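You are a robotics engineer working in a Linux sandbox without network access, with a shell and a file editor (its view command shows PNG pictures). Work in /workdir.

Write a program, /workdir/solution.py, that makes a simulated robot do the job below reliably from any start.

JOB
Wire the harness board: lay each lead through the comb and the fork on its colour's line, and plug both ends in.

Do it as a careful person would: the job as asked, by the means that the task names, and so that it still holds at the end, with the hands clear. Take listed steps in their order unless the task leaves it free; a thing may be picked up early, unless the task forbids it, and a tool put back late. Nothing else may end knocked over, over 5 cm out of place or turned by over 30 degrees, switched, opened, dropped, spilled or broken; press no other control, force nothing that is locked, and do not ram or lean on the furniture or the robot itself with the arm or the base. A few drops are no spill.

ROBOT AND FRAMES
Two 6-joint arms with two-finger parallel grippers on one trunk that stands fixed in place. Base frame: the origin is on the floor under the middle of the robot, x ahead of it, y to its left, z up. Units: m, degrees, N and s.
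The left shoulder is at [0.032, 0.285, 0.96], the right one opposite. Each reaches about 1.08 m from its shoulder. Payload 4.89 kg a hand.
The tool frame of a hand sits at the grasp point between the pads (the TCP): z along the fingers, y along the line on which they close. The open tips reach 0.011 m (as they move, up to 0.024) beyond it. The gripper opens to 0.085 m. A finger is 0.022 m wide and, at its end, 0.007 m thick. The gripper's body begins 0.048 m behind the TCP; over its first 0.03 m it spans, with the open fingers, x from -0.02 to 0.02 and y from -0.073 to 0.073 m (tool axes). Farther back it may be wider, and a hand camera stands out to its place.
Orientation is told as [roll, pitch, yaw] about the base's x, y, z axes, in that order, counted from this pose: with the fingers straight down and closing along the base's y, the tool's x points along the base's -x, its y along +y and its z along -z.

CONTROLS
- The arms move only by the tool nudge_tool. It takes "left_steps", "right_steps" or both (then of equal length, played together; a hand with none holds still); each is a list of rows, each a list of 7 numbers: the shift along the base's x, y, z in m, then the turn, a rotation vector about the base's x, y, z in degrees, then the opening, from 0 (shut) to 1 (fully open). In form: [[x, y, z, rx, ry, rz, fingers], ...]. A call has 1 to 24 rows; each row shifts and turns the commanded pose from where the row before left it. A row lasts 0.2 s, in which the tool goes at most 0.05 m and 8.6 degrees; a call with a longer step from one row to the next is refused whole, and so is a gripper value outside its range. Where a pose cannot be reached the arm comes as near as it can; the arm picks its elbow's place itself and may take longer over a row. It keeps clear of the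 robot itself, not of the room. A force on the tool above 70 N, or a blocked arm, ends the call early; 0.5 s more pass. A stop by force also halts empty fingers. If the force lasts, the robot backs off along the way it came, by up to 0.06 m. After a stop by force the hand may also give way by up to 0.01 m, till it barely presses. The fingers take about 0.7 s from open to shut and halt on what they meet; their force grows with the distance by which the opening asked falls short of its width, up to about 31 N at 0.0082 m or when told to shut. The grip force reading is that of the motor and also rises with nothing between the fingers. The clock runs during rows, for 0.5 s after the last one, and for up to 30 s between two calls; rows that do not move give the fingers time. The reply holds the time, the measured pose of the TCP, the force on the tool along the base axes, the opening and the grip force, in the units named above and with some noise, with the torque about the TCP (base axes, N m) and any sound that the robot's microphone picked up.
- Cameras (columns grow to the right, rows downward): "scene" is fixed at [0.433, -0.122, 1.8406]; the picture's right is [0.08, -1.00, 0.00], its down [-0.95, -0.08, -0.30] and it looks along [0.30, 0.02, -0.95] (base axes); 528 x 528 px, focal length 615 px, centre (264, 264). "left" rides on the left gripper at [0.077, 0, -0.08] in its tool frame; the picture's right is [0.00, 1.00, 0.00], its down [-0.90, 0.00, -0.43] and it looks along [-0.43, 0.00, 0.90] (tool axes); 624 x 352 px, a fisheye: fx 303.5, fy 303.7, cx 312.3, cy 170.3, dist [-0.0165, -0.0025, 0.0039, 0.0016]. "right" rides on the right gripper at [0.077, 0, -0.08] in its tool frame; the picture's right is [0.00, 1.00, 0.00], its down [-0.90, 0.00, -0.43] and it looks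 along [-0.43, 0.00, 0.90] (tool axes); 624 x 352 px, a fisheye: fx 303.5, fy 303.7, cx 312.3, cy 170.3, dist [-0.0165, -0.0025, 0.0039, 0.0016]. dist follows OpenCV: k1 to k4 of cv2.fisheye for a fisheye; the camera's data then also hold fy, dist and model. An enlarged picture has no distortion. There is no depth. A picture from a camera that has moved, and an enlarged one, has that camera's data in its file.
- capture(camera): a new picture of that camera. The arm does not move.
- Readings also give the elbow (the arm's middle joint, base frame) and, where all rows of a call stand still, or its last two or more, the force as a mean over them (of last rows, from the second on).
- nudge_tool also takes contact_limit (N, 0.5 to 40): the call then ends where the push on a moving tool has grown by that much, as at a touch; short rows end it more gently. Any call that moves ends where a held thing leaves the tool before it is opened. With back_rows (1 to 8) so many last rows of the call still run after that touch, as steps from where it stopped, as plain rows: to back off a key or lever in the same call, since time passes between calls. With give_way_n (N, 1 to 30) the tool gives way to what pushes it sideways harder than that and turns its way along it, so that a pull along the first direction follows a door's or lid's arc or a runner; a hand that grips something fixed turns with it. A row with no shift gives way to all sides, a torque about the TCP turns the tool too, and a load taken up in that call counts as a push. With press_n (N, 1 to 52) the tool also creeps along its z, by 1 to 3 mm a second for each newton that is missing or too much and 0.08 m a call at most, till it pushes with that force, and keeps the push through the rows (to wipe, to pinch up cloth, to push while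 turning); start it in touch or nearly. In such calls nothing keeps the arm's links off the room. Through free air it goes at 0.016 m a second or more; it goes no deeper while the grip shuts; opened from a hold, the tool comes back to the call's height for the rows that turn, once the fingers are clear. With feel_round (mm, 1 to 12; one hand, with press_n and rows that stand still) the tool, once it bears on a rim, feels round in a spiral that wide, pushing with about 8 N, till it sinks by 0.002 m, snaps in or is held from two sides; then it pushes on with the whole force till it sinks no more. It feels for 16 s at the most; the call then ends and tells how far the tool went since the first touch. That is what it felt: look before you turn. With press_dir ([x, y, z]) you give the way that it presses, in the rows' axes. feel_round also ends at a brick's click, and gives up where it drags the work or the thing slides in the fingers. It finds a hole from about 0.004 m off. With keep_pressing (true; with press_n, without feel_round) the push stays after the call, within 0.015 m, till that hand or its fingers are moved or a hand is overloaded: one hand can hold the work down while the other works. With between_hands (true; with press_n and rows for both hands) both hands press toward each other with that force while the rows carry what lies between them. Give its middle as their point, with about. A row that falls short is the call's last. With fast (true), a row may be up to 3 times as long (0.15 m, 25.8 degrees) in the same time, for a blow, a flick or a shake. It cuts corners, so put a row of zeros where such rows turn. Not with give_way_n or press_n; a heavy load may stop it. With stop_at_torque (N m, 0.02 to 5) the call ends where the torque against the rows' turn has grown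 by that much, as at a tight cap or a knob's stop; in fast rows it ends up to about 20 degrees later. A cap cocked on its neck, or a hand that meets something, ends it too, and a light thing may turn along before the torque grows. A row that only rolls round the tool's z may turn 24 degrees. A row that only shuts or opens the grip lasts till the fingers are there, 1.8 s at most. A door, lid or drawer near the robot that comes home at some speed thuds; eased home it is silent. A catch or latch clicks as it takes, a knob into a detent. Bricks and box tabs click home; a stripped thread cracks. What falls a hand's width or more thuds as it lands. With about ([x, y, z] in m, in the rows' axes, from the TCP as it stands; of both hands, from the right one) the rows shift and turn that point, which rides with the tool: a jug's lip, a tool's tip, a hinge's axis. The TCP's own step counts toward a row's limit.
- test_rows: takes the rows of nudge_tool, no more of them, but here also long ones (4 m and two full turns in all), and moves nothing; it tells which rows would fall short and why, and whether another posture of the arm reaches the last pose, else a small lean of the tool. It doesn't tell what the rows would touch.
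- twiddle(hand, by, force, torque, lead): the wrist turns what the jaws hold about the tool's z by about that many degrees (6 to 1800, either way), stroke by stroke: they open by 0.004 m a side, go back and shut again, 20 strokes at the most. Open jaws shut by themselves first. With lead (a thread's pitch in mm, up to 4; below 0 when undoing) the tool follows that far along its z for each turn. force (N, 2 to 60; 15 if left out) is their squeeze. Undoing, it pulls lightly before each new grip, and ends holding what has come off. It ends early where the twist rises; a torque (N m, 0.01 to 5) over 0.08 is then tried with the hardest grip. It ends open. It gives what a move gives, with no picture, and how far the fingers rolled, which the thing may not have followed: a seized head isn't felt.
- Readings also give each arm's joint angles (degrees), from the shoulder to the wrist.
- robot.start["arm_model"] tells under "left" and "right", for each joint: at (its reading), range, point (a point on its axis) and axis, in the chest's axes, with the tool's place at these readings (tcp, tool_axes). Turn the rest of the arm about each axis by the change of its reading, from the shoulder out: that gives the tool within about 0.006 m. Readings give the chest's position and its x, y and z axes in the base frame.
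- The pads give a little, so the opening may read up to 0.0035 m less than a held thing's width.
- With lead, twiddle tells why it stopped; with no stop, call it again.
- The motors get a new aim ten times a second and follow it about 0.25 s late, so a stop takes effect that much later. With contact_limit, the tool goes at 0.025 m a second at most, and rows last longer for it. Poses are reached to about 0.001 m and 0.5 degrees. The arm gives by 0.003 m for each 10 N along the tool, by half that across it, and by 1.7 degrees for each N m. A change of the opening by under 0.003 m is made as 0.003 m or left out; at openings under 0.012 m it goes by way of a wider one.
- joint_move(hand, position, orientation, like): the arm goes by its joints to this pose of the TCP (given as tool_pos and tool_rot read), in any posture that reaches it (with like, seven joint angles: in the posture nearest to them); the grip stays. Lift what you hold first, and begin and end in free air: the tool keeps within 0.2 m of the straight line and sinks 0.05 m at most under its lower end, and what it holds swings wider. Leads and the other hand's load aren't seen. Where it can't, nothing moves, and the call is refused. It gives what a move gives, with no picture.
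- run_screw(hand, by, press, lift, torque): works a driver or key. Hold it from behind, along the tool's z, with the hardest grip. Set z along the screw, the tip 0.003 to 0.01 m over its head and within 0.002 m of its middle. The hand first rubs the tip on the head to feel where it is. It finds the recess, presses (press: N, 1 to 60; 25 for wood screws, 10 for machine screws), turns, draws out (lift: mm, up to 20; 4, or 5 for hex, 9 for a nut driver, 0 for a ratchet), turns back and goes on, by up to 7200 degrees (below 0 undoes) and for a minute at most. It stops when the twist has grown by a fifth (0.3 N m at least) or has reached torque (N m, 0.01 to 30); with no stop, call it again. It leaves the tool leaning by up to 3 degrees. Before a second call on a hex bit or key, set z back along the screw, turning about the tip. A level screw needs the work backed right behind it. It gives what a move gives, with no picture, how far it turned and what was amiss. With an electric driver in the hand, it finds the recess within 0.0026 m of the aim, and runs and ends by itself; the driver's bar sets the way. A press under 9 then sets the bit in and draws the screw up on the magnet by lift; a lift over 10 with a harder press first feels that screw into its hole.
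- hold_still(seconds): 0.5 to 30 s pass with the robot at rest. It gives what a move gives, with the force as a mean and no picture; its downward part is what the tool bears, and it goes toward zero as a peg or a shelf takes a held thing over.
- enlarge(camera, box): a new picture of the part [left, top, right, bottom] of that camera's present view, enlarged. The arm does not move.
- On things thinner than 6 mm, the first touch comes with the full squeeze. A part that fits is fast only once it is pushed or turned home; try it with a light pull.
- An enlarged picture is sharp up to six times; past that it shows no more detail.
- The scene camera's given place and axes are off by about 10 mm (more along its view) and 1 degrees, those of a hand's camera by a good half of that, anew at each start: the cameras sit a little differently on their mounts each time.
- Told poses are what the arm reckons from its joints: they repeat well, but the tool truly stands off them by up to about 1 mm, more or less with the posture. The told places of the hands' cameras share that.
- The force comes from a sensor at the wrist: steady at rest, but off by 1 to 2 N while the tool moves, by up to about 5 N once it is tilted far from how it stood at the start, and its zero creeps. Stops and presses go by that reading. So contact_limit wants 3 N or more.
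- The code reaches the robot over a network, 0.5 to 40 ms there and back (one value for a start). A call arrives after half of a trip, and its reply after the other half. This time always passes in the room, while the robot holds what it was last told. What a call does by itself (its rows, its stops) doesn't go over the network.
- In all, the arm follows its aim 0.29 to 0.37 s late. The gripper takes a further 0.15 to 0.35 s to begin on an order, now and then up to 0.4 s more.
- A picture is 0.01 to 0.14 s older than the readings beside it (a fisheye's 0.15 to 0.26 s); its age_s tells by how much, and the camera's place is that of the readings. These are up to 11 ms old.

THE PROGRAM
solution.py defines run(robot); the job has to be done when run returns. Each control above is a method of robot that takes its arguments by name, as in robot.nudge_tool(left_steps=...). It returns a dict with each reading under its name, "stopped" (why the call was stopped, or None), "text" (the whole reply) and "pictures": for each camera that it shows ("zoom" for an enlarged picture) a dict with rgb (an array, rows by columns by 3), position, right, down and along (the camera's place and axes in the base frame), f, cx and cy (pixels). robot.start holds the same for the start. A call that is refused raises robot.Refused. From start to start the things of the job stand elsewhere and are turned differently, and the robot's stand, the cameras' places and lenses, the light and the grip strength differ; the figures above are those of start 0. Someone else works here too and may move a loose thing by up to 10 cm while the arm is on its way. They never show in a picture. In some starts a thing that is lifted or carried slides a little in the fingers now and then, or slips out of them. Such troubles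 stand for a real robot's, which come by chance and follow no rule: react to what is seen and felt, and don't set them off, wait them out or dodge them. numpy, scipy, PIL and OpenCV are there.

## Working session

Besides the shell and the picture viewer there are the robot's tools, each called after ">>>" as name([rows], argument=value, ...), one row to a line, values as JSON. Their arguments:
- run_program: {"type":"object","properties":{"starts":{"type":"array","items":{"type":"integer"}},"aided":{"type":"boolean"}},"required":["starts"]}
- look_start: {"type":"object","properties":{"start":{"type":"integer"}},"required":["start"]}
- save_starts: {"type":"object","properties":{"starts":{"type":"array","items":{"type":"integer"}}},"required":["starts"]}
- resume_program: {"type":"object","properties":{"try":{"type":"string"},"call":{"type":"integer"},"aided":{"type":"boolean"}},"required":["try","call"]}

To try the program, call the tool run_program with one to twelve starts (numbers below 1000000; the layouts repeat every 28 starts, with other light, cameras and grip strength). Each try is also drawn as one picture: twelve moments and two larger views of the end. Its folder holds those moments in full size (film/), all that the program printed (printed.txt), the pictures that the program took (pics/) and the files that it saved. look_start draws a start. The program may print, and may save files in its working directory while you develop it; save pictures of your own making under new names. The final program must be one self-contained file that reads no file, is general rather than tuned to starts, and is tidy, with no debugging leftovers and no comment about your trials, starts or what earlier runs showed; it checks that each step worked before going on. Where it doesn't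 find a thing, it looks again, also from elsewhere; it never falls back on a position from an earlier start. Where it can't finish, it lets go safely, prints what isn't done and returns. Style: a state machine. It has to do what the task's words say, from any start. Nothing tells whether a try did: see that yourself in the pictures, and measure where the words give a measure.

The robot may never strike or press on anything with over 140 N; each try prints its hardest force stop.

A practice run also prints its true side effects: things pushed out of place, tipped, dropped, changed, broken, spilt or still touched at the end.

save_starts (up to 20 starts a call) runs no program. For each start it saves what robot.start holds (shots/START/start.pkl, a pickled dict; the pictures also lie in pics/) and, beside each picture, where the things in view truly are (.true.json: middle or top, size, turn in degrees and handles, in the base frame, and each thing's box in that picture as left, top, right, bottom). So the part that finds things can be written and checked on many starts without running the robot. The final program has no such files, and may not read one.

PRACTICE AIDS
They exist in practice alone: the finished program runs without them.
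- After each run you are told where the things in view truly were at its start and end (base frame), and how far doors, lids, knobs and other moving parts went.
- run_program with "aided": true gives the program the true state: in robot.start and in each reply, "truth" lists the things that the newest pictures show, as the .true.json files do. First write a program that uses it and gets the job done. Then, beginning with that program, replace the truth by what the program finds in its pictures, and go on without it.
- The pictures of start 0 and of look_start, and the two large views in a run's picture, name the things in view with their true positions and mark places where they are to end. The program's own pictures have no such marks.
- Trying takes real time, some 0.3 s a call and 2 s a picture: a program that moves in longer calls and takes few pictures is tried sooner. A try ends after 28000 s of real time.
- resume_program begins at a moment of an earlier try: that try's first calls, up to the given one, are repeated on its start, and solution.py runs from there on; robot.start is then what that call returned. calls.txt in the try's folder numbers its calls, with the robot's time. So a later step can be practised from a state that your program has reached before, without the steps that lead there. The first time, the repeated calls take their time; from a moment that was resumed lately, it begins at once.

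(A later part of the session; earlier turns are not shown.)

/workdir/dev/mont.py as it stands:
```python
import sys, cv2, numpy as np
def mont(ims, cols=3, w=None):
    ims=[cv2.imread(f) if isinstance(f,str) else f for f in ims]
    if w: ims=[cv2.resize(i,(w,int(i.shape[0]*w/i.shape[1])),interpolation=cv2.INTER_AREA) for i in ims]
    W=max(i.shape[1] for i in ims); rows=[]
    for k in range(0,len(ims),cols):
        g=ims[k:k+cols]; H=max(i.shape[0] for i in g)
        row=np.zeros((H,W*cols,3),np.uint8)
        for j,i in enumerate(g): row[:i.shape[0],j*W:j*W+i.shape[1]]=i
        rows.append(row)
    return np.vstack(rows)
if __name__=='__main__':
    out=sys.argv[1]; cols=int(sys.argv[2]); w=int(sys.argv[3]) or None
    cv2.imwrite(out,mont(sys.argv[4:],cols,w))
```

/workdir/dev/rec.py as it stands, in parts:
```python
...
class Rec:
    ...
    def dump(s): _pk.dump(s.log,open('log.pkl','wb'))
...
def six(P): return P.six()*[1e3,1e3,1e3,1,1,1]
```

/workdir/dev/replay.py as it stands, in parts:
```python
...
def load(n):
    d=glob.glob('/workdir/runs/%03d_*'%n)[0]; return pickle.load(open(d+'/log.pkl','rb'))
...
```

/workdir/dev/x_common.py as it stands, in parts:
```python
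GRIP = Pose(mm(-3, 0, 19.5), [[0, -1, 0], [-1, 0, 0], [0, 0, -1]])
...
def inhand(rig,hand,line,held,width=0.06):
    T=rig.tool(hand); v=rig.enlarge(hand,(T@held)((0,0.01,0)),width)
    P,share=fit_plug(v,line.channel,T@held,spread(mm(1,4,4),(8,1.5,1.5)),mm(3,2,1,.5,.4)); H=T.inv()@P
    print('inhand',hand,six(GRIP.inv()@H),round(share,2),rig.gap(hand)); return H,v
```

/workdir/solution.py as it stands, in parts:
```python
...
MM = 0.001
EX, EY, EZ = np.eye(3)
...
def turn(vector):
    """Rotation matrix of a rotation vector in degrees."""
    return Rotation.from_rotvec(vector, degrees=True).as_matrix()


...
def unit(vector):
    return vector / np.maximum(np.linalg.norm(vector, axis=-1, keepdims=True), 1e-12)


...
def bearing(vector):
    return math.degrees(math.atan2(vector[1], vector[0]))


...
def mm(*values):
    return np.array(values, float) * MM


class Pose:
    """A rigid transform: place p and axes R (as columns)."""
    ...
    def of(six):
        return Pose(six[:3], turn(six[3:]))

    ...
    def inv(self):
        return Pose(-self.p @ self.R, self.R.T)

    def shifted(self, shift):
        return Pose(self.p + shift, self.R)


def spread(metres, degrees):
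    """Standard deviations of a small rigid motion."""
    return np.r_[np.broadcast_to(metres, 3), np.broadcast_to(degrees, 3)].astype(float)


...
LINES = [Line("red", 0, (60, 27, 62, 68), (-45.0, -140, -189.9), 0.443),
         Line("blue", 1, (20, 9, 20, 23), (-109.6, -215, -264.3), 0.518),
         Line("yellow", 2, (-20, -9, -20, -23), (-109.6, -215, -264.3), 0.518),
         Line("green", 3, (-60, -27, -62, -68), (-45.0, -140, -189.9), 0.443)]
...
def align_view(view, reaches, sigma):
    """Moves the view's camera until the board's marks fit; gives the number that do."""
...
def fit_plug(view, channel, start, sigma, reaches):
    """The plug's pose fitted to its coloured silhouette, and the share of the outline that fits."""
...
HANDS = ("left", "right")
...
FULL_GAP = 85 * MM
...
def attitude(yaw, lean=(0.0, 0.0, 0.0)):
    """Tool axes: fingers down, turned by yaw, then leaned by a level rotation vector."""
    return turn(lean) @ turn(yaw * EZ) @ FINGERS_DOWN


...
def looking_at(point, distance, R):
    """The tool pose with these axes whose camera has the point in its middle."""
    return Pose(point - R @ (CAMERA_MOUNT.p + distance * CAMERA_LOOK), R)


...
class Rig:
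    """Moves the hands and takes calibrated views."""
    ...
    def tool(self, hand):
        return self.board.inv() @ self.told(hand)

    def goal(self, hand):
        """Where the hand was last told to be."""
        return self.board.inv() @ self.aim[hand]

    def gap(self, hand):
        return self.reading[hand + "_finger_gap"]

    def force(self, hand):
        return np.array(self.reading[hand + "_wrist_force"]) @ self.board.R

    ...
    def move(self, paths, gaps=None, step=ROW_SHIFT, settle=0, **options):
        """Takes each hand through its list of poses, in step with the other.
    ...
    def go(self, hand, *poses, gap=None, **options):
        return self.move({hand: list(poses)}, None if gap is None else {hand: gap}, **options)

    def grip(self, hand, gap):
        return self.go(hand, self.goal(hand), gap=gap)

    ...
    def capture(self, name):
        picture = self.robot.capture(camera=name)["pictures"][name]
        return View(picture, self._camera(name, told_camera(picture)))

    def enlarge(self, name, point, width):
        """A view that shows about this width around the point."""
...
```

```bash
cd /workdir; cat src/b_vision.py
```

```text
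# --------------------------------------------------------------------------
# Pictures
# --------------------------------------------------------------------------

def told_camera(picture):
    axes = np.column_stack([picture["right"], picture["down"], picture["along"]])
    return Pose(picture["position"], Rotation.from_matrix(axes).as_matrix())


def project(picture, local):
    """Pixels of points given in the camera's own axes (pinhole or fisheye)."""
    x, y, z = np.moveaxis(local, -1, 0)
    if picture.get("model") == "fisheye":
        radius = np.maximum(np.hypot(x, y), 1e-9)
        angle = np.arctan2(radius, z)
        gain = angle * np.polyval([*picture["dist"][::-1], 1.0], angle ** 2) / radius
    else:
        gain = 1.0 / np.maximum(z, 1e-3)
    return np.stack([picture["f"] * x * gain + picture["cx"],
                     picture.get("fy", picture["f"]) * y * gain + picture["cy"]], axis=-1) - 0.5


def sample(image, pixels):
    return cv2.remap(image, pixels[..., 0].astype(np.float32), pixels[..., 1].astype(np.float32),
                     cv2.INTER_LINEAR, borderMode=cv2.BORDER_REPLICATE)


def colour_channels(rgb):
    """How red, blue, yellow, green, light and dark each pixel is."""
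    r, g, b = np.moveaxis(rgb.astype(np.float32), -1, 0)
    light = (r + g + b) / 3
    return np.stack([r - np.maximum(g, b), b - np.maximum(r, g), np.minimum(r, g) - b,
                     g - np.maximum(r, b), light, 255 - light])


def colour_masks(rgb):
    """For each of the four colours, the pixels that plainly have it."""
    chroma = colour_channels(rgb)[:4]
    return (chroma > 0.27 * rgb.max(axis=-1) + 6) & (chroma >= chroma.max(axis=0))


def disc(radius):
    size = 2 * max(1, round(radius)) + 1
    return cv2.getStructuringElement(cv2.MORPH_ELLIPSE, (size, size))


def morph(mask, operation, radius):
    return cv2.morphologyEx(mask.astype(np.uint8), operation, disc(radius)) > 0


class View:
    """A picture with its camera's pose in the board frame."""

    def __init__(self, picture, camera):
        self.picture, self.camera = picture, camera
        self.rgb = np.ascontiguousarray(picture["rgb"])
        self.channels = colour_channels(self.rgb)
        self.masks = colour_masks(self.rgb)

    def pixels(self, points, camera=None):
        return project(self.picture, (camera or self.camera).inv()(points))

    def shows(self, pixels, margin=2):
        rows, columns = self.rgb.shape[:2]
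        return np.all((pixels > margin) & (pixels < np.array([columns, rows]) - 1 - margin), axis=-1)

    def scale(self, points):
        """Pixels per metre at these points."""
        return self.picture["f"] / np.linalg.norm(points - self.camera.p, axis=-1)

    def on_plane(self, pixel, z):
        """The point at height z that a pixel of a pinhole picture looks at."""
        offset = (np.asarray(pixel) + 0.5 - (self.picture["cx"], self.picture["cy"])) / self.picture["f"]
        ray = self.camera.R @ np.r_[offset, 1.0]
        return self.camera.p + ray * (z - self.camera.p[2]) / ray[2]

    def blobs(self, channel, radius):
        """Middles and areas of the patches of a colour that hold a disc of this radius."""
        mask = morph(morph(self.masks[channel], cv2.MORPH_CLOSE, radius * 0.4), cv2.MORPH_OPEN, radius)
        _, _, stats, middles = cv2.connectedComponentsWithStats(mask.astype(np.uint8))
        return list(zip(middles[1:], stats[1:, cv2.CC_STAT_AREA]))

    def profiles(self, channel, pixels, normals, offsets):
        return sample(self.channels[channel], pixels[:, None] + offsets[None, :, None] * normals[:, None])


def stripe_offsets(profiles, offsets, contrast):
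    """Middle of the single stripe in each profile, and whether there is one."""
    base = np.maximum(profiles[:, 0], profiles[:, -1])[:, None]
    rise = profiles.max(axis=1, keepdims=True) - base
    weight = np.clip(profiles - base - 0.4 * rise, 0, None)
    single = (np.diff((weight > 0).astype(int), axis=1) == 1).sum(axis=1) == 1
    return weight @ offsets / np.maximum(weight.sum(axis=1), 1e-6), single & (rise[:, 0] > contrast)


def edge_offsets(profiles, offsets, contrast):
    """Where a colour ends for the last time in each profile, and whether it does."""
    profiles = np.maximum(profiles, 0)
    count, size = profiles.shape
    rows = np.arange(count)
    near = max(2, round(3.0 / (offsets[1] - offsets[0])))
    inside = profiles > np.maximum(0.3 * profiles.max(axis=1, keepdims=True), 0.6 * contrast)
    last = size - 1 - np.argmax(inside[:, ::-1], axis=1)
    window = np.clip(last[:, None] + np.arange(-near, near + 1), 0, size - 1)
    fall = np.clip(-np.diff(profiles[rows[:, None], window], axis=1), 0, None)
    weight = np.clip(fall - 0.3 * fall.max(axis=1, keepdims=True), 0, None)
    middles = (offsets[window[:, 1:]] + offsets[window[:, :-1]]) / 2
    found = inside.any(axis=1) & (last < size - 2) & (fall.sum(axis=1) > 0.6 * contrast)
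    return (weight * middles).sum(axis=1) / np.maximum(weight.sum(axis=1), 1e-6), found


def match_marks(view, reach):
    """The board's marks as found within reach of where the view expects them."""
    matches = []
    for marks in MARKS:
        if marks.channel >= LIGHT and reach > 2.5 * MM:
            continue
        pixels = view.pixels(marks.points)
        keep = view.shows(pixels, 6) & (unit(view.camera.p - marks.points) @ marks.facing > 0.4)
        if not keep.any():
            continue
        points, pixels = marks.points[keep], pixels[keep]
        tangents = unit(view.pixels(points + MM * marks.tangents[keep]) - pixels)
        normals = np.column_stack([-tangents[:, 1], tangents[:, 0]])
        half = (reach + (marks.width or 0) * 0.8) * view.scale(points).mean() + 2
        offsets = np.arange(-half, half, 0.5)
        profiles = view.profiles(marks.channel, pixels, normals, offsets)
        if marks.width:
            shift, found = stripe_offsets(profiles, offsets, 25 if marks.channel < LIGHT else 12)
        else:
            shift, found = edge_offsets(profiles, offsets, 40)
        matches.append(np.c_[points, pixels + normals * shift[:, None], normals][found])
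    return np.concatenate(matches) if matches else np.zeros((0, 7))


def align_view(view, reaches, sigma):
    """Moves the view's camera until the board's marks fit; gives the number that do."""
    start, x, good = view.camera, np.zeros(6), 0
    for reach in reaches:
        found = match_marks(view, reach)
        if len(found) < 12:
            view.camera = start
            return 0
        points, pixels, normals = found[:, :3], found[:, 3:5], found[:, 5:]

        def residuals(six):
            return ((view.pixels(points, start @ Pose.of(six)) - pixels) * normals).sum(axis=1)

        x = robust_fit(residuals, x, sigma, max(0.4, 0.2 * reach * view.scale(points).mean()))
        view.camera = start @ Pose.of(x)
        good = int((np.abs(residuals(x)) < 0.7).sum())
    return good


def block_blobs(view, distance):
    """For each colour, the pixels that may be the middle of its label or holder."""
    scale = view.picture["f"] / distance
    return [[middle for middle, area in view.blobs(line.channel, 7 * MM * scale)
             if (15 * MM * scale) ** 2 < area < (65 * MM * scale) ** 2] for line in LINES]


def pair_blocks(view, blobs, within):
    """Pairs the labels and holders with the nearest blobs of their colour."""
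    pairs = []
    for line, middles in zip(LINES, blobs):
        for point in (line.label, line.holder):
            misses = [length(middle - view.pixels(point)) / view.scale(point) for middle in middles]
            if misses and min(misses) < within:
                pairs.append((point, middles[int(np.argmin(misses))]))
    return pairs


def align_to_blocks(view, pairs, sigma):
    start = view.camera
    points, pixels = map(np.array, zip(*pairs))
    x = np.zeros(6)
    for scale in (20 * MM, 4 * MM):
        x = robust_fit(lambda six: (view.pixels(points, start @ Pose.of(six)) - pixels).ravel(),
                       x, sigma, scale * view.scale(points).mean())
    view.camera = start @ Pose.of(x)


def find_board(picture):
    """The level board's pose in the base frame from a scene picture, or None.

    The wiring chart shows the same pattern smaller, which makes it seem to lie
    far below; of all the patterns that fit, the highest is the board.
    """
    told = told_camera(picture)
    view = View(picture, told)
    blobs = block_blobs(view, 1.15)
    fits = []
    for line in LINES:
        model = line.label - line.holder
        for label, holder in itertools.permutations(blobs[line.channel], 2):
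            view.camera = told
            a, b = (view.on_plane(pixel, told.p[2] - 1.0) for pixel in (label, holder))
            R = turn((bearing(a - b) - bearing(model)) * EZ)
            board = Pose(told.p + (a - told.p) * length(model[:2]) / length(a - b) - R @ line.label, R)
            if BENCH_HEIGHTS[0] < board.p[2] < BENCH_HEIGHTS[1]:
                view.camera = board.inv() @ told
                fits.append((pair_blocks(view, blobs, 25 * MM), board))
    fits = [fit for fit in fits if len(fit[0]) >= 6]
    if not fits:
        return None
    top = max(board.p[2] for _, board in fits)
    pairs, board = max((fit for fit in fits if fit[1].p[2] > top - 0.1), key=lambda fit: len(fit[0]))
    points, pixels = map(np.array, zip(*pairs))
    view.camera = told
    x = robust_fit(lambda six: (view.pixels((board @ Pose.of(six))(points)) - pixels).ravel(),
                   np.zeros(6), spread(0.05, (0.001, 0.001, 5)), 2.0)
    return board @ Pose.of(x)


def acquire(view, distance):
    """Aligns a view whose camera pose is only roughly known; gives the number of marks that fit."""
    pairs = pair_blocks(view, block_blobs(view, distance), 70 * MM)
    if len(pairs) < 3:
        return 0
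    sigma = spread(0.03, 1.5)
    align_to_blocks(view, pairs, sigma)
    return align_view(view, mm(7, 5, 3, 2, 1.2, 0.8), sigma)


def solve_mounts(board, shots):
    """The board's pose and each hand camera's error on its mount.

    A shot is (hand, told camera pose in the base frame, true one in the board frame).
    """
    hands = sorted({hand for hand, _, _ in shots})

    def unpack(x):
        return (board @ Pose.of(np.r_[x[:3], 0, 0, x[3]]),
                {hand: Pose.of(x[4 + 6 * i:10 + 6 * i]) for i, hand in enumerate(hands)})

    def residuals(x):
        moved, mounts = unpack(x)
        return np.concatenate([((moved @ true).inv() @ told @ mounts[hand]).six() / spread(0.4 * MM, 0.08)
                               for hand, told, true in shots])

    sigma = np.r_[0.03, 0.03, 0.03, 2.0, np.tile(spread((0.008, 0.008, 0.016), 0.7), len(hands))]
    x = np.zeros(len(sigma))
    fit = least_squares(lambda u: np.r_[residuals(u * sigma), u], x)
    return (*unpack(fit.x * sigma), float(np.abs(residuals(fit.x * sigma)).max()))


# --------------------------------------------------------------------------
# Plugs
# --------------------------------------------------------------------------

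def ring(y, radius):
    angles = np.radians(np.arange(0, 360, 20))
    return np.column_stack([radius * np.cos(angles), np.full(len(angles), y), radius * np.sin(angles)])


NOSE_CORNERS = box_corners(mm(-6, 13, -4), mm(6, 22.5, 4))
BOOT_CORNERS = np.vstack([ring(y * MM, radius * MM) for y, radius in ((-13, 4.45), (-17, 4.15), (-23, 3.0))])
CORD_STUB = np.vstack([ring(y * MM, 2.15 * MM) for y in (-23, -40)])


def silhouette(view, plug, corners):
    """Points on a convex part's silhouette (plug frame) and their outward normals in the picture."""
    pixels = view.pixels(plug(corners))
    hull = ConvexHull(pixels).vertices
    spacing = max(2.5, 0.4 * MM * view.scale(plug.p))
    points, normals = [], []
    for i, j in zip(hull, np.roll(hull, -1)):
        edge = pixels[j] - pixels[i]
        count = max(1, round(length(edge) / spacing))
        points.append(corners[i] + np.outer((np.arange(count) + 0.5) / count, corners[j] - corners[i]))
        normals.append(np.tile(unit(np.array([edge[1], -edge[0]])), (count, 1)))
    return np.vstack(points), np.vstack(normals)


def depth_inside(view, plug, corners, points):
    """How far (m) the points appear inside a convex part's silhouette."""
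    planes = ConvexHull(view.pixels(plug(corners))).equations
    return -(view.pixels(plug(points)) @ planes[:, :2].T + planes[:, 2]).max(axis=1) / view.scale(plug.p)


def colour_outline(view, plug, tool):
    """Where the plug's colour ends in this view; the flanks that a tool's pads shade are left out."""
    points, normals = silhouette(view, plug, BODY_CORNERS)
    keep = np.ones(len(points), bool)
    if tool is not None:
        x, _, z = (tool.inv() @ plug)(points).T
        keep &= (np.abs(points[:, 0]) < 7.7 * MM) | (np.abs(x) > FINGER_WIDTH / 2 + MM) | (z > FINGERTIP - MM)
    toward_nose = unit(plug.inv()(view.camera.p))[1]
    parts = []
    if abs(toward_nose) > 0.15:
        near = NOSE_CORNERS if toward_nose > 0 else BOOT_CORNERS
        keep &= depth_inside(view, plug, near, points) < -0.8 * MM
        edge, outward = silhouette(view, plug, near)
        over_body = depth_inside(view, plug, BODY_CORNERS, edge) > 0.8 * MM
        parts.append((edge[over_body], -outward[over_body]))
    if toward_nose < -0.15:
        edge, outward = silhouette(view, plug, CORD_STUB)
        over_boot = (edge[:, 1] > -23.1 * MM) & (np.abs(edge[:, 0]) < 1.5 * MM)
        parts.append((edge[over_boot], outward[over_boot]))
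    points, normals = map(np.vstack, zip((points[keep], normals[keep]), *parts))
    shown = view.shows(view.pixels(plug(points)), 4)
    return points[shown], normals[shown]


def fit_plug(view, channel, start, sigma, reaches, tool=None):
    """The plug's pose fitted to the outline of its colour, and the share of the outline that fits."""
    x, share = np.zeros(6), 0.0
    scale = view.scale(start.p)
    for reach in reaches:
        plug = start @ Pose.of(x)
        points, normals = colour_outline(view, plug, tool)
        if len(points) < 12:
            return start, 0.0
        pixels = view.pixels(plug(points))
        offsets = np.arange(-reach * scale - 3, reach * scale + 3, 0.5)
        shift, found = edge_offsets(view.profiles(channel, pixels, normals, offsets), offsets, 18)
        if found.sum() < 12:
            return start, 0.0
        edge = pixels + normals * shift[:, None]

        def residuals(six):
            return ((view.pixels((start @ Pose.of(six))(points)) - edge) * normals).sum(axis=1)[found]

        x = robust_fit(residuals, x, sigma, max(1.0, 0.25 * reach * scale))
        share = float((np.abs(residuals(x)) < max(1.0, 0.3 * MM * scale)).sum() / len(points))
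    return start @ Pose.of(x), share


def ground_z(points):
    """Height of the board or the table under these points."""
    return np.where(np.all(np.abs(points[..., :2]) < BOARD_HALF, axis=-1), 0.0, TABLE_Z)


class Plan:
    """A view redrawn as seen from above, at a height over the board and the table."""

    def __init__(self, view, low, high, height, cell=MM):
        self.low, self.cell = np.array(low[:2]), cell
        x, y = np.meshgrid(np.arange(low[0], high[0], cell), np.arange(low[1], high[1], cell), indexing="ij")
        self.points = np.dstack([x, y, np.zeros_like(x)])
        self.points[..., 2] = ground_z(self.points) + height
        pixels = view.pixels(self.points)
        blocked = np.zeros(view.rgb.shape[:2], np.uint8)
        for low, high in BLOCKS:
            corners = box_corners(low - 1.5 * MM, high + 1.5 * MM)
            if view.camera.inv()(corners)[:, 2].min() > 0.01:
                cv2.fillConvexPoly(blocked, cv2.convexHull(np.round(view.pixels(corners)).astype(np.int32)), 255)
        self.seen = view.shows(pixels) & (sample(blocked, pixels) == 0)
        self.rgb = sample(view.rgb, pixels)
        self.masks = colour_masks(self.rgb) & self.seen
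        self.light = self.rgb.max(axis=-1).astype(np.float32)

    def at(self, image, points):
        return sample(image.astype(np.float32), (np.asarray(points)[..., 1::-1] - self.low[::-1]) / self.cell)

    def plugs(self, channel):
        """(score, pose) of every patch of this colour with a dark nose and boot, best first."""
        solid = morph(self.masks[channel], cv2.MORPH_OPEN, 5 * MM / self.cell)
        count, labels = cv2.connectedComponents(solid.astype(np.uint8))
        angles = np.radians(np.arange(0, 360, 3))
        ahead = np.column_stack([np.cos(angles), np.sin(angles), 0 * angles])[:, None]
        aside = np.cross(ahead, EZ)
        colourless = ~self.masks.any(axis=0)
        found = []
        for label in range(1, count):
            patch = self.points[labels == label]
            if not 150 < len(patch) * (self.cell / MM) ** 2 < 1300:
                continue
            middle = patch.mean(axis=0)

            def mean(image, ys, xs):
                x, y = np.array(list(itertools.product(xs, ys))).T[..., None] * MM
                return self.at(image, middle + x * aside + y * ahead).mean(axis=1)

            around = np.median(mean(self.light, [36, 42], [0]))
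            dark = np.clip(1.6 - 2 * self.light / around, 0, 1) * colourless * self.seen + 0.3 * ~self.seen
            score = (mean(dark, [16, 18, 20], [-3, 0, 3]) + mean(dark, [-16, -18, -20], [-1, 1])
                     + mean(self.masks[channel], [-26, -28, -30], [-1, 0, 1])
                     - mean(self.masks[channel], [18, 22, 26], [-1, 0, 1]))
            best = int(np.argmax(ndimage.gaussian_filter1d(score, 1.5, mode="wrap")))
            if score[best] > 0.9:
                found.append((float(score[best]), Pose(middle, turn((math.degrees(angles[best]) - 90) * EZ))))
        return sorted(found, key=lambda entry: -entry[0])
```

```bash
cd /workdir; cat src/c_rig.py; for f in dev/rec.py dev/x_common.py dev/x1.py dev/replay.py dev/lib.py dev/pics.py; do echo "#### $f"; cat $f; done
```

```text
# --------------------------------------------------------------------------
# The robot, addressed in the board frame
# --------------------------------------------------------------------------

HANDS = ("left", "right")
SIDE = {"left": 1, "right": -1}
FINGERS_DOWN = np.diag([-1.0, 1.0, -1.0])
CAMERA_MOUNT = Pose((0.077, 0.0, -0.08))
CAMERA_LOOK = unit(np.array([-0.43, 0.0, 0.90]))
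ROW_SHIFT, ROW_TURN, ROWS_PER_CALL = 0.046, 8.0, 24


class Trouble(Exception):
    """A step did not work out."""


def attitude(yaw, lean=(0.0, 0.0, 0.0)):
    """Tool axes: fingers down, turned by yaw, then leaned by a level rotation vector."""
    return turn(lean) @ turn(yaw * EZ) @ FINGERS_DOWN


def yaw_and_lean(R):
    axis = np.cross(-EZ, R[:, 2])
    lean = unit(axis) * math.degrees(math.atan2(length(axis), -R[2, 2]))
    return bearing((turn(-lean) @ R @ FINGERS_DOWN)[:, 0]), lean


def between(a, b, share):
    """A tool pose part way from a to b; the wrist never turns through its back."""
    (yaw_a, lean_a), (yaw_b, lean_b) = yaw_and_lean(a.R), yaw_and_lean(b.R)
    return Pose(a.p + share * (b.p - a.p),
                attitude(yaw_a + share * (yaw_b - yaw_a), lean_a + share * (lean_b - lean_a)))


def looking_at(point, distance, R):
    """The tool pose with these axes whose camera has the point in its middle."""
    return Pose(point - R @ (CAMERA_MOUNT.p + distance * CAMERA_LOOK), R)


class Arm:
    """Link lengths of one arm, taken from the robot's model of it."""

    def __init__(self, model, chest):
        points, axes = np.array(model["point"]), np.array(model["axis"])
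        tool_z = np.array(model["tool_axes"])[2]
        wrist = points[6] + tool_z * ((points[5] - points[6]) @ tool_z)
        self.shoulder = chest + points[0]
        self.tool = length(np.array(model["tcp"]) - wrist)
        self.offset = (wrist - points[0]) @ axes[1]
        self.wrist_link = abs((wrist - points[5]) @ axes[5])
        self.span = sum(length(np.cross(points[i] - points[j], axes[1])) for i, j in ((3, 1), (4, 3)))

    def slack(self, tool):
        """How much farther the arm could stretch than this pose (base frame) needs."""
        wrist = tool.p - self.tool * tool.R[:, 2] - self.shoulder
        heading = math.radians(bearing(wrist)) - math.asin(np.clip(self.offset / length(wrist[:2]), -1, 1))
        across = np.array([-math.sin(heading), math.cos(heading), 0.0])
        link = unit(np.cross(tool.R[:, 2], across))
        return self.span - length(wrist - self.offset * across - self.wrist_link * link)


class Rig:
    """Moves the hands and takes calibrated views."""

    def __init__(self, robot):
        self.robot, self.reading = robot, robot.start
        self.board = Pose()
        self.scene_error = Pose()
        self.mount_error = {hand: Pose() for hand in HANDS}
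        self.aim = {hand: self.told(hand) for hand in HANDS}
        self.opening = {hand: 1.0 for hand in HANDS}
        chest = np.array(robot.start["chest position"])
        self.arms = {hand: Arm(robot.start["arm_model"][hand], chest) for hand in HANDS}
        self.lens = dict(robot.start["pictures"])
        self.lens_on_tool = {hand: self.told(hand).inv() @ told_camera(self.lens[hand]) for hand in HANDS}

    def told(self, hand):
        R = Rotation.from_euler("xyz", self.reading[hand + "_tool_rot"], degrees=True).as_matrix()
        return Pose(self.reading[hand + "_tool_pos"], R @ FINGERS_DOWN)

    def tool(self, hand):
        return self.board.inv() @ self.told(hand)

    def goal(self, hand):
        """Where the hand was last told to be."""
        return self.board.inv() @ self.aim[hand]

    def gap(self, hand):
        return self.reading[hand + "_finger_gap"]

    def force(self, hand):
        return np.array(self.reading[hand + "_wrist_force"]) @ self.board.R

    def slack(self, hand, tool):
        return self.arms[hand].slack(self.board @ tool)

    def move(self, paths, gaps=None, step=ROW_SHIFT, settle=0, **options):
        """Takes each hand through its list of poses, in step with the other.

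        Gives the reason why the robot stopped early, or None.
        """
        for hand, gap in (gaps or {}).items():
            self.opening[hand] = min(1.0, gap / FULL_GAP)
        poses = {hand: [self.aim[hand]] for hand in paths}
        for targets in zip(*paths.values()):
            legs = {hand: (poses[hand][-1], self.board @ target) for hand, target in zip(paths, targets)}
            count = max(self._row_count(a, b, step) for a, b in legs.values())
            for hand, (a, b) in legs.items():
                poses[hand] += [between(a, b, (i + 1) / count) for i in range(count)]
        for hand in paths:
            poses[hand] += [poses[hand][-1]] * settle
        for first in range(0, len(next(iter(poses.values()))) - 1, ROWS_PER_CALL):
            stopped = self._play({hand: poses[hand][first:first + ROWS_PER_CALL + 1] for hand in paths}, options)
            if stopped:
                return stopped
        return None

    @staticmethod
    def _row_count(a, b, step):
        (yaw_a, lean_a), (yaw_b, lean_b) = yaw_and_lean(a.R), yaw_and_lean(b.R)
        swing = math.hypot(yaw_b - yaw_a, length(lean_b - lean_a)) + 0.3 * length(lean_b - lean_a)
        return max(1, math.ceil(length(b.p - a.p) / step), math.ceil(swing / ROW_TURN))

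    def _play(self, poses, options):
        rows = {hand + "_steps": [[*map(float, b.p - a.p), *map(float, turn_vector(b.R @ a.R.T)), self.opening[hand]]
                                  for a, b in zip(path[:-1], path[1:])] for hand, path in poses.items()}
        self.reading = self.robot.nudge_tool(**rows, **options)
        stopped = self.reading["stopped"]
        for hand, path in poses.items():
            told = self.told(hand)
            aim = self._nearest(path, told) if stopped else path[-1]
            if length(told.p - aim.p) > 15 * MM or length(turn_vector(told.R @ aim.R.T)) > 4:
                aim, stopped = told, stopped or f"the {hand} hand fell short"
            self.aim[hand] = aim
        return stopped

    @staticmethod
    def _nearest(path, pose):
        """The place on a path that lies nearest to the pose."""
        places = []
        for a, b in zip(path[:-1], path[1:]):
            share = (pose.p - a.p) @ (b.p - a.p) / max(length(b.p - a.p) ** 2, 1e-12)
            places.append(between(a, b, float(np.clip(share, 0, 1))))
        return min(places, key=lambda place: length(place.p - pose.p) + MM * length(turn_vector(place.R @ pose.R.T)))

    def go(self, hand, *poses, gap=None, **options):
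        return self.move({hand: list(poses)}, None if gap is None else {hand: gap}, **options)

    def grip(self, hand, gap):
        return self.go(hand, self.goal(hand), gap=gap)

    def _camera(self, name, told):
        if name == "scene":
            return self.board.inv() @ self.scene_error @ told
        mount = self.told(name) @ CAMERA_MOUNT
        return self.board.inv() @ mount @ self.mount_error[name] @ mount.inv() @ told

    def capture(self, name):
        picture = self.robot.capture(camera=name)["pictures"][name]
        return View(picture, self._camera(name, told_camera(picture)))

    def enlarge(self, name, point, width):
        """A view that shows about this width around the point."""
        lens = self.lens[name]
        told = told_camera(lens) if name == "scene" else self.told(name) @ self.lens_on_tool[name]
        local = self._camera(name, told).inv()(point)
        rows, columns = lens["rgb"].shape[:2]
        half = min(lens["f"] * width / length(local) / 2, rows / 2 if name == "scene" else 0.4 * rows)
        middle = np.clip(project(lens, local), half, np.array([columns, rows]) - half)
        box = [int(round(value)) for value in (*(middle - half), *(middle + half))]
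        picture = self.robot.enlarge(camera=name, box=box)["pictures"]["zoom"]
        return View(picture, self._camera(name, told_camera(picture)))
#### dev/rec.py


import pickle as _pk
class Rec:
    def __init__(s, robot):
        s._r=robot; s.start=robot.start; s.Refused=robot.Refused; s.log=[('start',{},robot.start)]; s.n=0
    def __getattr__(s, name):
        f=getattr(s._r,name)
        def g(**kw):
            r=f(**kw); s.n+=1
            s.log.append((name,kw,r)); return r
        return g
    def dump(s): _pk.dump(s.log,open('log.pkl','wb'))
def brief(r):
    return {k:v for k,v in r.items() if k not in('pictures','text','truth') and not any(w in k for w in('elbow','joint','chest'))}
np.set_printoptions(precision=2,suppress=True,linewidth=200)
def six(P): return P.six()*[1e3,1e3,1e3,1,1,1]
#### dev/x_common.py

GRIP = Pose(mm(-3, 0, 19.5), [[0, -1, 0], [-1, 0, 0], [0, 0, -1]])
def park(rig):
    rig.move({h:[rig.board.inv()@Pose((0.38,0.5*SIDE[h],1.05),attitude(60*SIDE[h]))] for h in HANDS},settle=1)
def calibrate(rig):
    park(rig)
    pic=rig.robot.capture(camera='scene')['pictures']['scene']; rig.board=find_board(pic)
    sv=View(pic,rig.board.inv()@told_camera(pic)); print('scene',six(rig.board),acquire(sv,1.15))
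    shots=[]
    tg={'left':mm(0,215,10),'right':mm(0,-225,10)}
    for yaw,lean,dist in [(90,(0,0,0),.32),(90,(-28,0,0),.27),(10,(0,-25,0),.25),(-50,(0,-5,0),.26)]:
        rig.move({h:[looking_at(tg[h],dist,attitude(yaw*SIDE[h],np.array(lean)*(SIDE[h],1,1)))] for h in HANDS},settle=2)
        for h in HANDS:
            v=rig.enlarge(h,tg[h],0.3); c0=v.camera; n=acquire(v,dist); print(h,n,six(c0.inv()@v.camera))
            M=rig.told(h)@CAMERA_MOUNT
            if n>60: shots.append((h,M,v.camera@told_camera(v.picture).inv()@M))
        rig.board,me,worst=solve_mounts(rig.board,shots); rig.mount_error.update(me)
        print(six(rig.board),[six(m) for m in me.values()],worst)
    rig.scene_error=rig.board@sv.camera@told_camera(pic).inv()
    return sv
def save_state(rig): _pk.dump((rig.board.six(),{h:m.six() for h,m in rig.mount_error.items()},rig.scene_error.six(),{h:m.six() for h,m in rig.lens_on_tool.items()},{k:rig.robot.start[k] for k in('pictures','arm_model')}),open('/workdir/dev/state.pkl','wb'))
def spot(rig,hand,line,guess):
    v=rig.enlarge(hand,guess.p,0.08)
    pl=Plan(v,guess.p-0.06,guess.p+0.06,.007,0.5*MM).plugs(line.channel)
    P,share=fit_plug(v,line.channel,pl[0][1],spread(mm(5,5,1),(4,4,10)),mm(3,2,1,.5,.4)); print('spot',hand,six(guess),six(P),share)
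    return P
def inhand(rig,hand,line,held,width=0.06):
    T=rig.tool(hand); v=rig.enlarge(hand,(T@held)((0,0.01,0)),width)
    P,share=fit_plug(v,line.channel,T@held,spread(mm(1,4,4),(8,1.5,1.5)),mm(3,2,1,.5,.4)); H=T.inv()@P
    print('inhand',hand,six(GRIP.inv()@H),round(share,2),rig.gap(hand)); return H,v
#### dev/x1.py
def run(robot):
    robot=Rec(robot)
    try: main(robot)
    finally: robot.dump()
def main(robot):
    rig=Rig(robot); print(vars(rig.arms['left']),vars(rig.arms['right']))
    sv=calibrate(rig); save_state(rig)
    line=LINES[3]
    pl=[p for s,p in Plan(sv,(-.25,-.6),(.42,.6),.007).plugs(3)[:2]]; pl.sort(key=lambda p:-p.p[1]); pl=dict(zip(HANDS,pl))
    rig.move({h:[(pl[h]@GRIP.inv()).shifted(.09*EZ),(pl[h]@GRIP.inv()).shifted(.045*EZ)] for h in HANDS},{h:0.034 for h in HANDS},settle=2)
    for h in HANDS:
        P=spot(rig,h,line,pl[h]); pl[h]=Pose(P.p,turn((bearing(P.R[:,1])-90)*EZ)); print('base',rig.board(P.p)*1e3)
    print(rig.move({h:[(pl[h]@GRIP.inv()).shifted(.02*EZ),pl[h]@GRIP.inv()] for h in HANDS},step=.012)); print(brief(rig.reading))
    print(rig.move({h:[rig.goal(h)] for h in HANDS},{h:0 for h in HANDS})); print(brief(rig.reading))
    print(rig.move({h:[rig.goal(h).shifted((0,-.01*SIDE[h],.05)),rig.goal(h).shifted((0,-.015*SIDE[h],.17))] for h in HANDS},settle=2)); print(brief(rig.reading))
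    held={h:inhand(rig,h,line,GRIP)[0] for h in HANDS}
    rig.capture('left'); rig.enlarge('scene',np.zeros(3),.7)
    seat=line.seat('junction'); pre=seat.shifted(-.024*EY)
    B=Pose(mm(10,-135,250),turn(180*EZ)@turn(25*EX))
    print(rig.move({'left':[(pre@held['left'].inv()).shifted(.1*EZ),pre@held['left'].inv()],'right':[(B@held['right'].inv()).shifted(.03*EZ),B@held['right'].inv()]},settle=2))
    H,v=inhand(rig,'left',line,held['left'],.075); c0=v.camera; plug=c0.inv()@rig.tool('left')@H
    n=align_view(v,mm(2.4,1.5,.8,.5),spread(1.5*MM,.1)); print(n,six(c0.inv()@v.camera)); P=v.camera@plug; print('err',six(pre.inv()@P))
    rig.enlarge('scene',np.zeros(3),.7)
    T=pre@P.inv()@rig.tool('left')
    rig.go('left',T.shifted(.010*EY)); print(brief(rig.reading))
    print(rig.go('left',T.shifted(.028*EY),step=.003,contact_limit=4)); print(rig.reading['text']); print('depth',six(seat.inv()@rig.tool('left')@T.inv()@pre))
    for i in range(6):
        print(rig.go('left',rig.goal('left').shifted(.0012*EY),settle=2)); print(brief(rig.reading)); print('depth',six(seat.inv()@rig.tool('left')@T.inv()@pre))
        if rig.force('left')[1]<-25: break
    inhand(rig,'left',line,H)
#### dev/replay.py
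from lib import *
import glob
def load(n):
    d=glob.glob('/workdir/runs/%03d_*'%n)[0]; return pickle.load(open(d+'/log.pkl','rb'))
class Fake:
    def __init__(s,start): s.start=start
def rig_of(log):
    rig=Rig(Fake(log[0][2])); b,m,e=pickle.load(open('/workdir/dev/state.pkl','rb'))[:3]
    rig.board=Pose.of(b); rig.mount_error={h:Pose.of(v) for h,v in m.items()}; rig.scene_error=Pose.of(e); return rig
def views(log,rig):
    out=[]
    for name,kw,r in log[1:]:
        if 'clock' in r: rig.reading=r
        if name in('capture','enlarge'):
            p=list(r['pictures'].values())[0]; c=kw['camera']; out.append((c,View(p,rig._camera(c,told_camera(p))),rig.reading))
    return out
def six(P): return P.six()*[1e3,1e3,1e3,1,1,1]
def draw(im,px,col,s=1,o=(0,0)):
    for p in px: cv2.circle(im,(int((p[0]-o[0]+.5)*s*8-4),int((p[1]-o[1]+.5)*s*8-4)),8,col,-1,cv2.LINE_AA,3)
#### dev/lib.py
import glob
for _f in sorted(glob.glob('/workdir/src/*.py')): exec(compile(open(_f).read(),_f,'exec'))
import sys, pickle, json
sys.path.insert(0,'/workdir/dev')
from mont import mont
np.set_printoptions(precision=2,suppress=True,linewidth=200)
#### dev/pics.py
import sys, glob
sys.path.insert(0,'/workdir/dev')
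from mont import mont
import cv2
d=glob.glob('/workdir/runs/%03d_*'%int(sys.argv[1]))[0]; cols=int(sys.argv[2]); w=int(sys.argv[3]) or None
fs=sorted(f for f in glob.glob(d+'/pics/*.png') if '/000_' not in f)
sel=eval('fs['+sys.argv[4]+']') if ':' in sys.argv[4] else [fs[int(i)] for i in sys.argv[4].split(',')]
ims=[]
for f in sel:
    im=cv2.imread(f); cv2.putText(im,'%d %s'%(fs.index(f),f.split('/')[-1][:-4]),(4,22),0,.8,(255,0,255),2); ims.append(im)
cv2.imwrite('/workdir/view/a.png',mont(ims,cols,w)); print(len(fs))
```

View /workdir/start0/pics/000_scene.png

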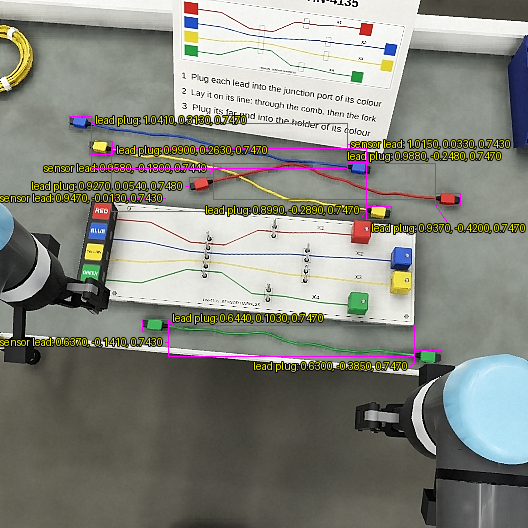

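```bash
cd /workdir; ls runs/006_start0 runs/006_start0/film; cat runs/006_start0/calls.txt | cut -c1-150; python3 dev/pics.py 6 3 520 '-6:'
```

```text
runs/006_start0:
calls.txt
film
film.png
log.pkl
pics
printed.txt
solution.py

runs/006_start0/film:
00_0s.png
01_3s.png
02_3s.png
03_9s.png
04_16s.png
05_22s.png
06_22s.png
07_27s.png
08_33s.png
09_38s.png
10_38s.png
11_41s.png
1 2.7 s nudge_tool
2 2.8 s capture
3 6.7 s nudge_tool
4 6.7 s enlarge
5 6.8 s enlarge
6 9.0 s nudge_tool
7 9.0 s enlarge
8 9.2 s enlarge
9 13.0 s nudge_tool
10 13.0 s enlarge
11 13.2 s enlarge
12 16.2 s nudge_tool
13 16.2 s enlarge
14 16.3 s enlarge
15 21.6 s nudge_tool
16 21.6 s enlarge
17 21.7 s enlarge
18 23.4 s nudge_tool
19 25.0 s nudge_tool
20 27.1 s nudge_tool
21 27.1 s enlarge
22 27.2 s enlarge
23 27.3 s capture
24 27.3 s enlarge
25 30.2 s nudge_tool
26 30.3 s enlarge
27 30.4 s enlarge
28 31.3 s nudge_tool
29 32.8 s nudge_tool
30 34.1 s nudge_tool
31 35.4 s nudge_tool
32 36.8 s nudge_tool
33 38.1 s nudge_tool
34 39.4 s nudge_tool
35 40.7 s nudge_tool
36 40.8 s enlarge
18
```

View /workdir/view/a.png

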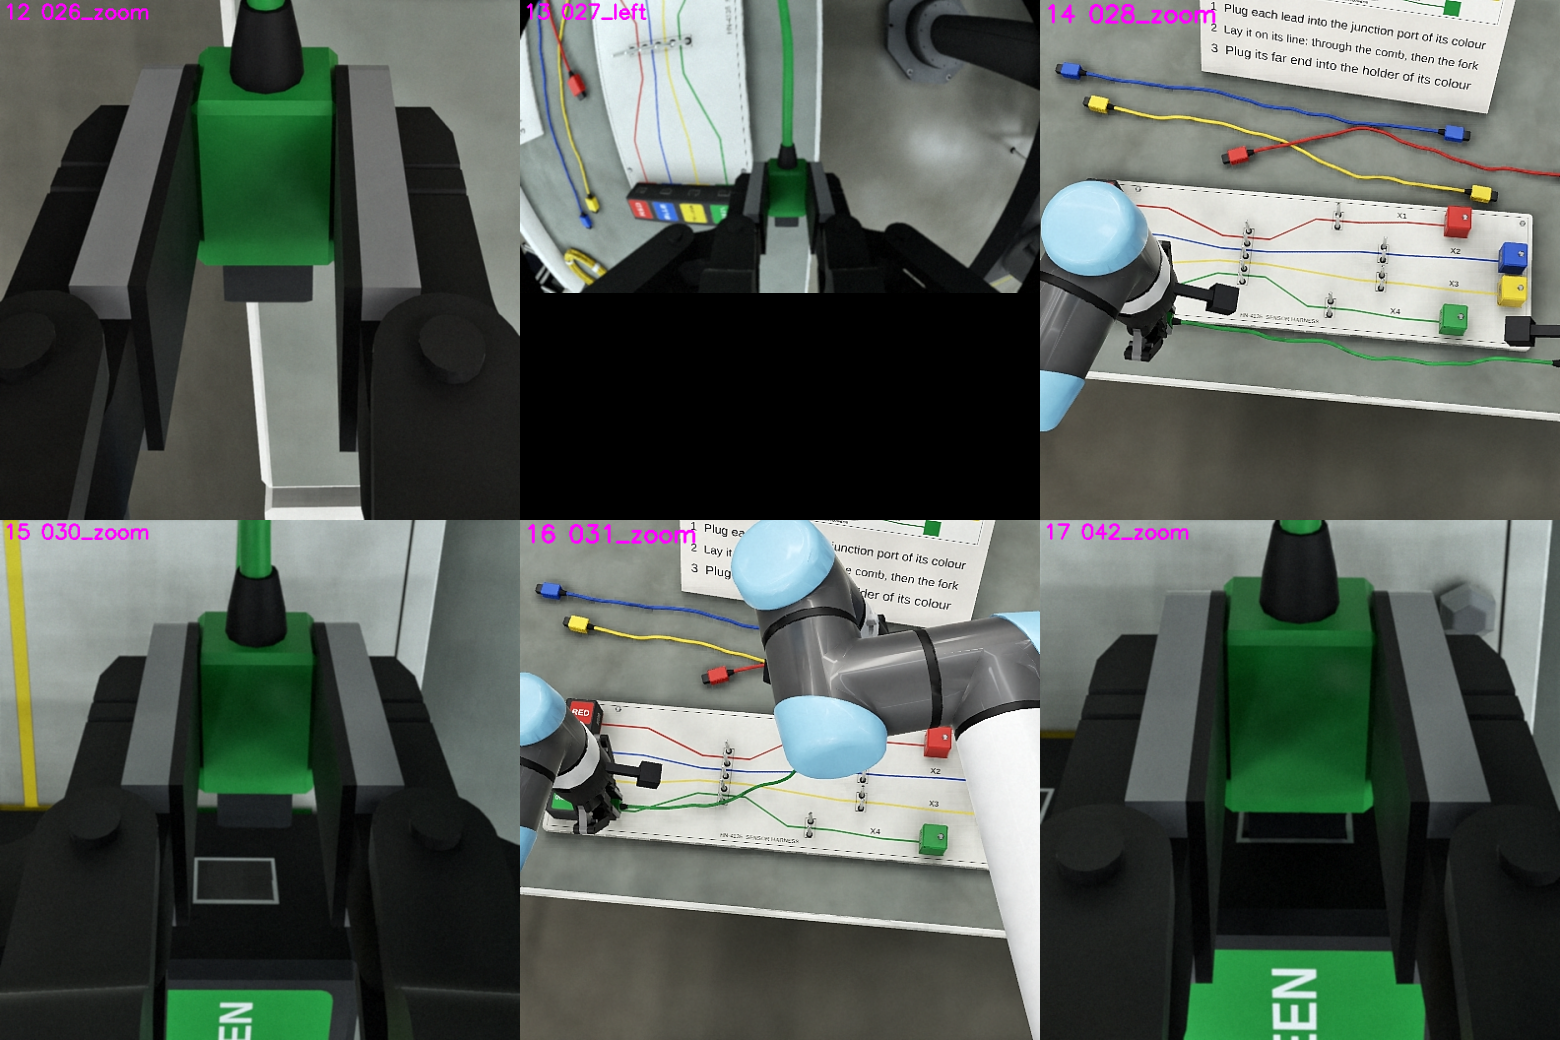

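```bash
cd /workdir; python3 - <<'E'
s=open('dev/x_common.py').read()
s=s[:s.index('def inhand')]+'''def inhand(rig,hand,line,held,width=0.06):
    T=rig.tool(hand); v=rig.enlarge(hand,(T@held)((0,0.01,0)),width)
    P,share=fit_plug(v,line.channel,T@held,spread(mm(.7,4,4),(10,.4,.4)),mm(3,2,1,.5,.3),T); H=T.inv()@P
    print('inhand',hand,six(GRIP.inv()@H),round(share,2),rig.gap(hand)); return H,v
def resumed(robot,name='state'):
    b,m,e,l,st=_pk.load(open('/workdir/dev/%s.pkl'%name,'rb'))
    robot.start={**robot.start,**st}
    rig=Rig(robot); rig.board=Pose.of(b); rig.mount_error={h:Pose.of(v) for h,v in m.items()}; rig.scene_error=Pose.of(e); rig.lens_on_tool={h:Pose.of(v) for h,v in l.items()}
    for h in HANDS: rig.opening[h]=0 if rig.reading[h+'_grip_force']>10 else min(1,rig.gap(h)/FULL_GAP)
    return rig
def say(rig,h,tag=''): print(tag,h,'n',rig.robot.n,'tool',rig.tool(h).p*1e3,'F',rig.force(h),'gap',rig.gap(h),rig.reading['stopped'],[l for l in rig.reading['text'].split('\\n') if 'sound' in l.lower() or 'click' in l.lower()])
def run(robot):
    robot=Rec(robot)
    try: main(robot)
    finally: robot.dump()
'''
open('dev/x_common.py','w').write(s)
E
cat > dev/x2.py <<'E'
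def insert(rig,hand,line,end,held):
    seat=line.seat(end); d=seat.R[:,1]; pre=seat.shifted(-.016*d)
    H,v=inhand(rig,hand,line,held,.075); c0=v.camera; plug=c0.inv()@rig.tool(hand)@H
    n=align_view(v,mm(2.4,1.5,.8,.5),spread(1.5*MM,.1)); print(n,six(c0.inv()@v.camera)); P=v.camera@plug; print('err',six(seat.inv()@P))
    T=seat@P.inv()@rig.tool(hand)
    rig.go(hand,T.shifted(-.013*d),settle=2); say(rig,hand,'pre')
    rig.go(hand,T.shifted(.015*d),step=.002,contact_limit=28); say(rig,hand,'push'); print(rig.reading['text']); print('depth',(rig.tool(hand).p-T.p)@d*1e3)
    inhand(rig,hand,line,H)
    rig.go(hand,T.shifted(-.002*d),settle=3); say(rig,hand,'pull'); print('depth',(rig.tool(hand).p-T.p)@d*1e3)
    rig.go(hand,T,settle=2); say(rig,hand,'rest')
    rig.grip(hand,.028); rig.go(hand,rig.goal(hand).shifted(.02*EZ),settle=2); rig.enlarge(hand,seat.p,.08)
    rig.go(hand,rig.goal(hand).shifted(.08*EZ))
def main(robot):
    rig=resumed(robot); line=LINES[3]
    held={h:inhand(rig,h,line,GRIP)[0] for h in HANDS}
    seat=line.seat('junction'); pre=seat.shifted(-.024*EY)
    B=Pose(mm(10,-135,250),turn(180*EZ)@turn(25*EX))
    print(rig.move({'left':[(pre@held['left'].inv()).shifted(.1*EZ),pre@held['left'].inv()],'right':[(B@held['right'].inv()).shifted(.03*EZ),B@held['right'].inv()]},settle=2))
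    insert(rig,'left',line,'junction',held['left'])
    rig.go('left',looking_at(mm(-27,40,20),.26,attitude(90,(-25,0,0))),settle=2)
    rig.capture('left'); rig.enlarge('scene',np.zeros(3),.7)
    a=seat((0,-.023,0)); u=unit((line.comb-a)*(1,1,0)); yaw=bearing(u)-90
    for dist,z,pitch in [(.39,.20,25),(.41,.14,20),(.42,.10,15),(.425,.075,10)]:
        P=Pose(a*(1,1,0)+u*dist+z*EZ,turn(yaw*EZ)@turn(pitch*EX))@Pose(.023*EY)
        rig.go('right',P@held['right'].inv(),settle=3); say(rig,'right',dist)
        rig.capture('left'); rig.capture('right'); rig.enlarge('scene',np.zeros(3),.7)
E
cat src/*.py dev/rec.py dev/x_common.py dev/x2.py > solution.py
```

```text
(no output)
```

>>> resume_program(try="006_start0", call=20)

```text
start 0: the program ran to its end; ended at 51 s after 32 calls; force stops 0; side effects: hb green lead b is still touched; picture: runs/007_start0/film.png
truly, at the start (base frame, m): sensor lead middle [0.958, -0.18, 0.744]; lead plug middle [0.927, 0.054, 0.748], turned 20.0 degrees; lead plug middle [0.937, -0.42, 0.747], turned 179.0 degrees; sensor lead middle [1.015, 0.033, 0.743]; lead plug middle [1.041, 0.313, 0.747], turned -5.0 degrees; lead plug middle [0.988, -0.248, 0.747], turned 175.0 degrees; sensor lead middle [0.947, -0.013, 0.743]; lead plug middle [0.99, 0.263, 0.747], turned -8.0 degrees; lead plug middle [0.899, -0.289, 0.747], turned 174.0 degrees; sensor lead middle [0.637, -0.141, 0.743]; lead plug middle [0.644, 0.103, 0.747], turned -2.0 degrees; lead plug middle [0.63, -0.385, 0.747], turned 178.0 degrees
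truly, at the end (base frame, m): sensor lead middle [0.958, -0.18, 0.744]; lead plug middle [0.927, 0.054, 0.748], turned 20.0 degrees; lead plug middle [0.937, -0.42, 0.747], turned 179.0 degrees; sensor lead middle [1.015, 0.033, 0.743]; lead plug middle [1.041, 0.313, 0.747], turned -5.0 degrees; lead plug middle [0.988, -0.248, 0.747], turned 175.0 degrees; sensor lead middle [0.947, -0.013, 0.743]; lead plug middle [0.899, -0.289, 0.747], turned 174.0 degrees; sensor lead middle [0.756, -0.045, 0.773]; lead plug middle [0.718, 0.192, 0.772], turned 0.0 degrees; lead plug middle [0.819, -0.268, 0.832], turned -167.0 degrees; wiring chart middle [1.138, -0.093, 0.873], turned -95.0 degrees
inhand left [ 0.2   0.39 -1.41  0.02  0.28  0.03] 0.96 0.018
inhand right [-0.28  0.1  -1.78 -0.22 -0.68 -0.39] 0.94 0.018
None
inhand left [ 0.34  0.27 -1.71  0.17  0.53  0.14] 0.91 0.018
32 [ 0.25  0.12  0.13 -0.04 -0.01 -0.01]
err [  0.11 -23.39   0.06  -0.09   0.12  -0.34]
pre left n 5 tool [-59.98 224.52  41.59] F [ 0.1 -0.2 -0. ] gap 0.018 None []
push left n 6 tool [-60.58 238.62  41.29] F [ 0.8 -5.  -0.7] gap 0.018 stopped in row 15 (left hand): the force on the tool changed by as much as was asked; the commanded pose now lies on the row's line, as far along as the tool got []
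clock: 35.3
left_tool_pos: [0.7177, 0.188, 0.7936]
left_tool_rot: [-0.5, 1.1, 89.4]
left_wrist_force: [0.8, -5.0, -0.7]
left_wrist_torque: [0.03, -0.01, 0.02]
left_finger_gap: 0.018
left_grip_force: 31.0
left_joint angles: [8.0, 40.7, 0.0, 88.5, 129.8, 89.0, 97.4]
left_elbow: [0.3329, 0.375, 1.282]
right_tool_pos: [0.7884, -0.1728, 1.0198]
right_tool_rot: [0.3, -25.2, -89.7]
right_wrist_force: [-0.8, 0.4, -1.4]
right_wrist_torque: [-0.09, -0.11, 0.03]
right_finger_gap: 0.018
right_grip_force: 31.4
right_joint angles: [16.1, 45.7, 0.0, 45.2, 83.8, 114.2, 107.3]
right_elbow: [0.35, -0.3291, 1.2569]
left joints allow a turn about the tool's z of: [270.0, -70.0]
chest position: [0.0, 0.0, 0.96]
chest axes: [[1.0, 0.0002, 0.0], [-0.0002, 1.0, 0.0001], [0.0, -0.0001, 1.0]]
heard: snap
stopped in row 15 (left hand): the force on the tool changed by as much as was asked; the commanded pose now lies on the row's line, as far along as the tool got
depth 1.044551941918631
inhand left [ 0.55 -0.02 -1.56 -0.23  0.62  0.27] 0.9 0.018
pull left n 8 tool [-60.48 238.32  40.99] F [-0.9  4.3  0. ] gap 0.018 None []
depth 0.7445629727603487
rest left n 9 tool [-60.48 238.42  41.19] F [-0.7  0.3 -2.4] gap 0.018 None []
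0.39 right n 17 tool [  29.26 -170.77  227.49] F [-1.2  0.1 -1.4] gap 0.018 None []
0.41 right n 21 tool [  34.36 -191.97  166.89] F [-0.5  0.5 -0.7] gap 0.018 None []
0.42 right n 25 tool [  37.17 -203.87  125.79] F [-0.1  0.5 -0.8] gap 0.018 None []
0.425 right n 29 tool [  39.47 -211.17   99.59] F [-1.1  0.3 -0.6] gap 0.018 None []
```

```bash
cd /workdir; python3 dev/pics.py 7 3 620 '3:'
```

```text
19
```

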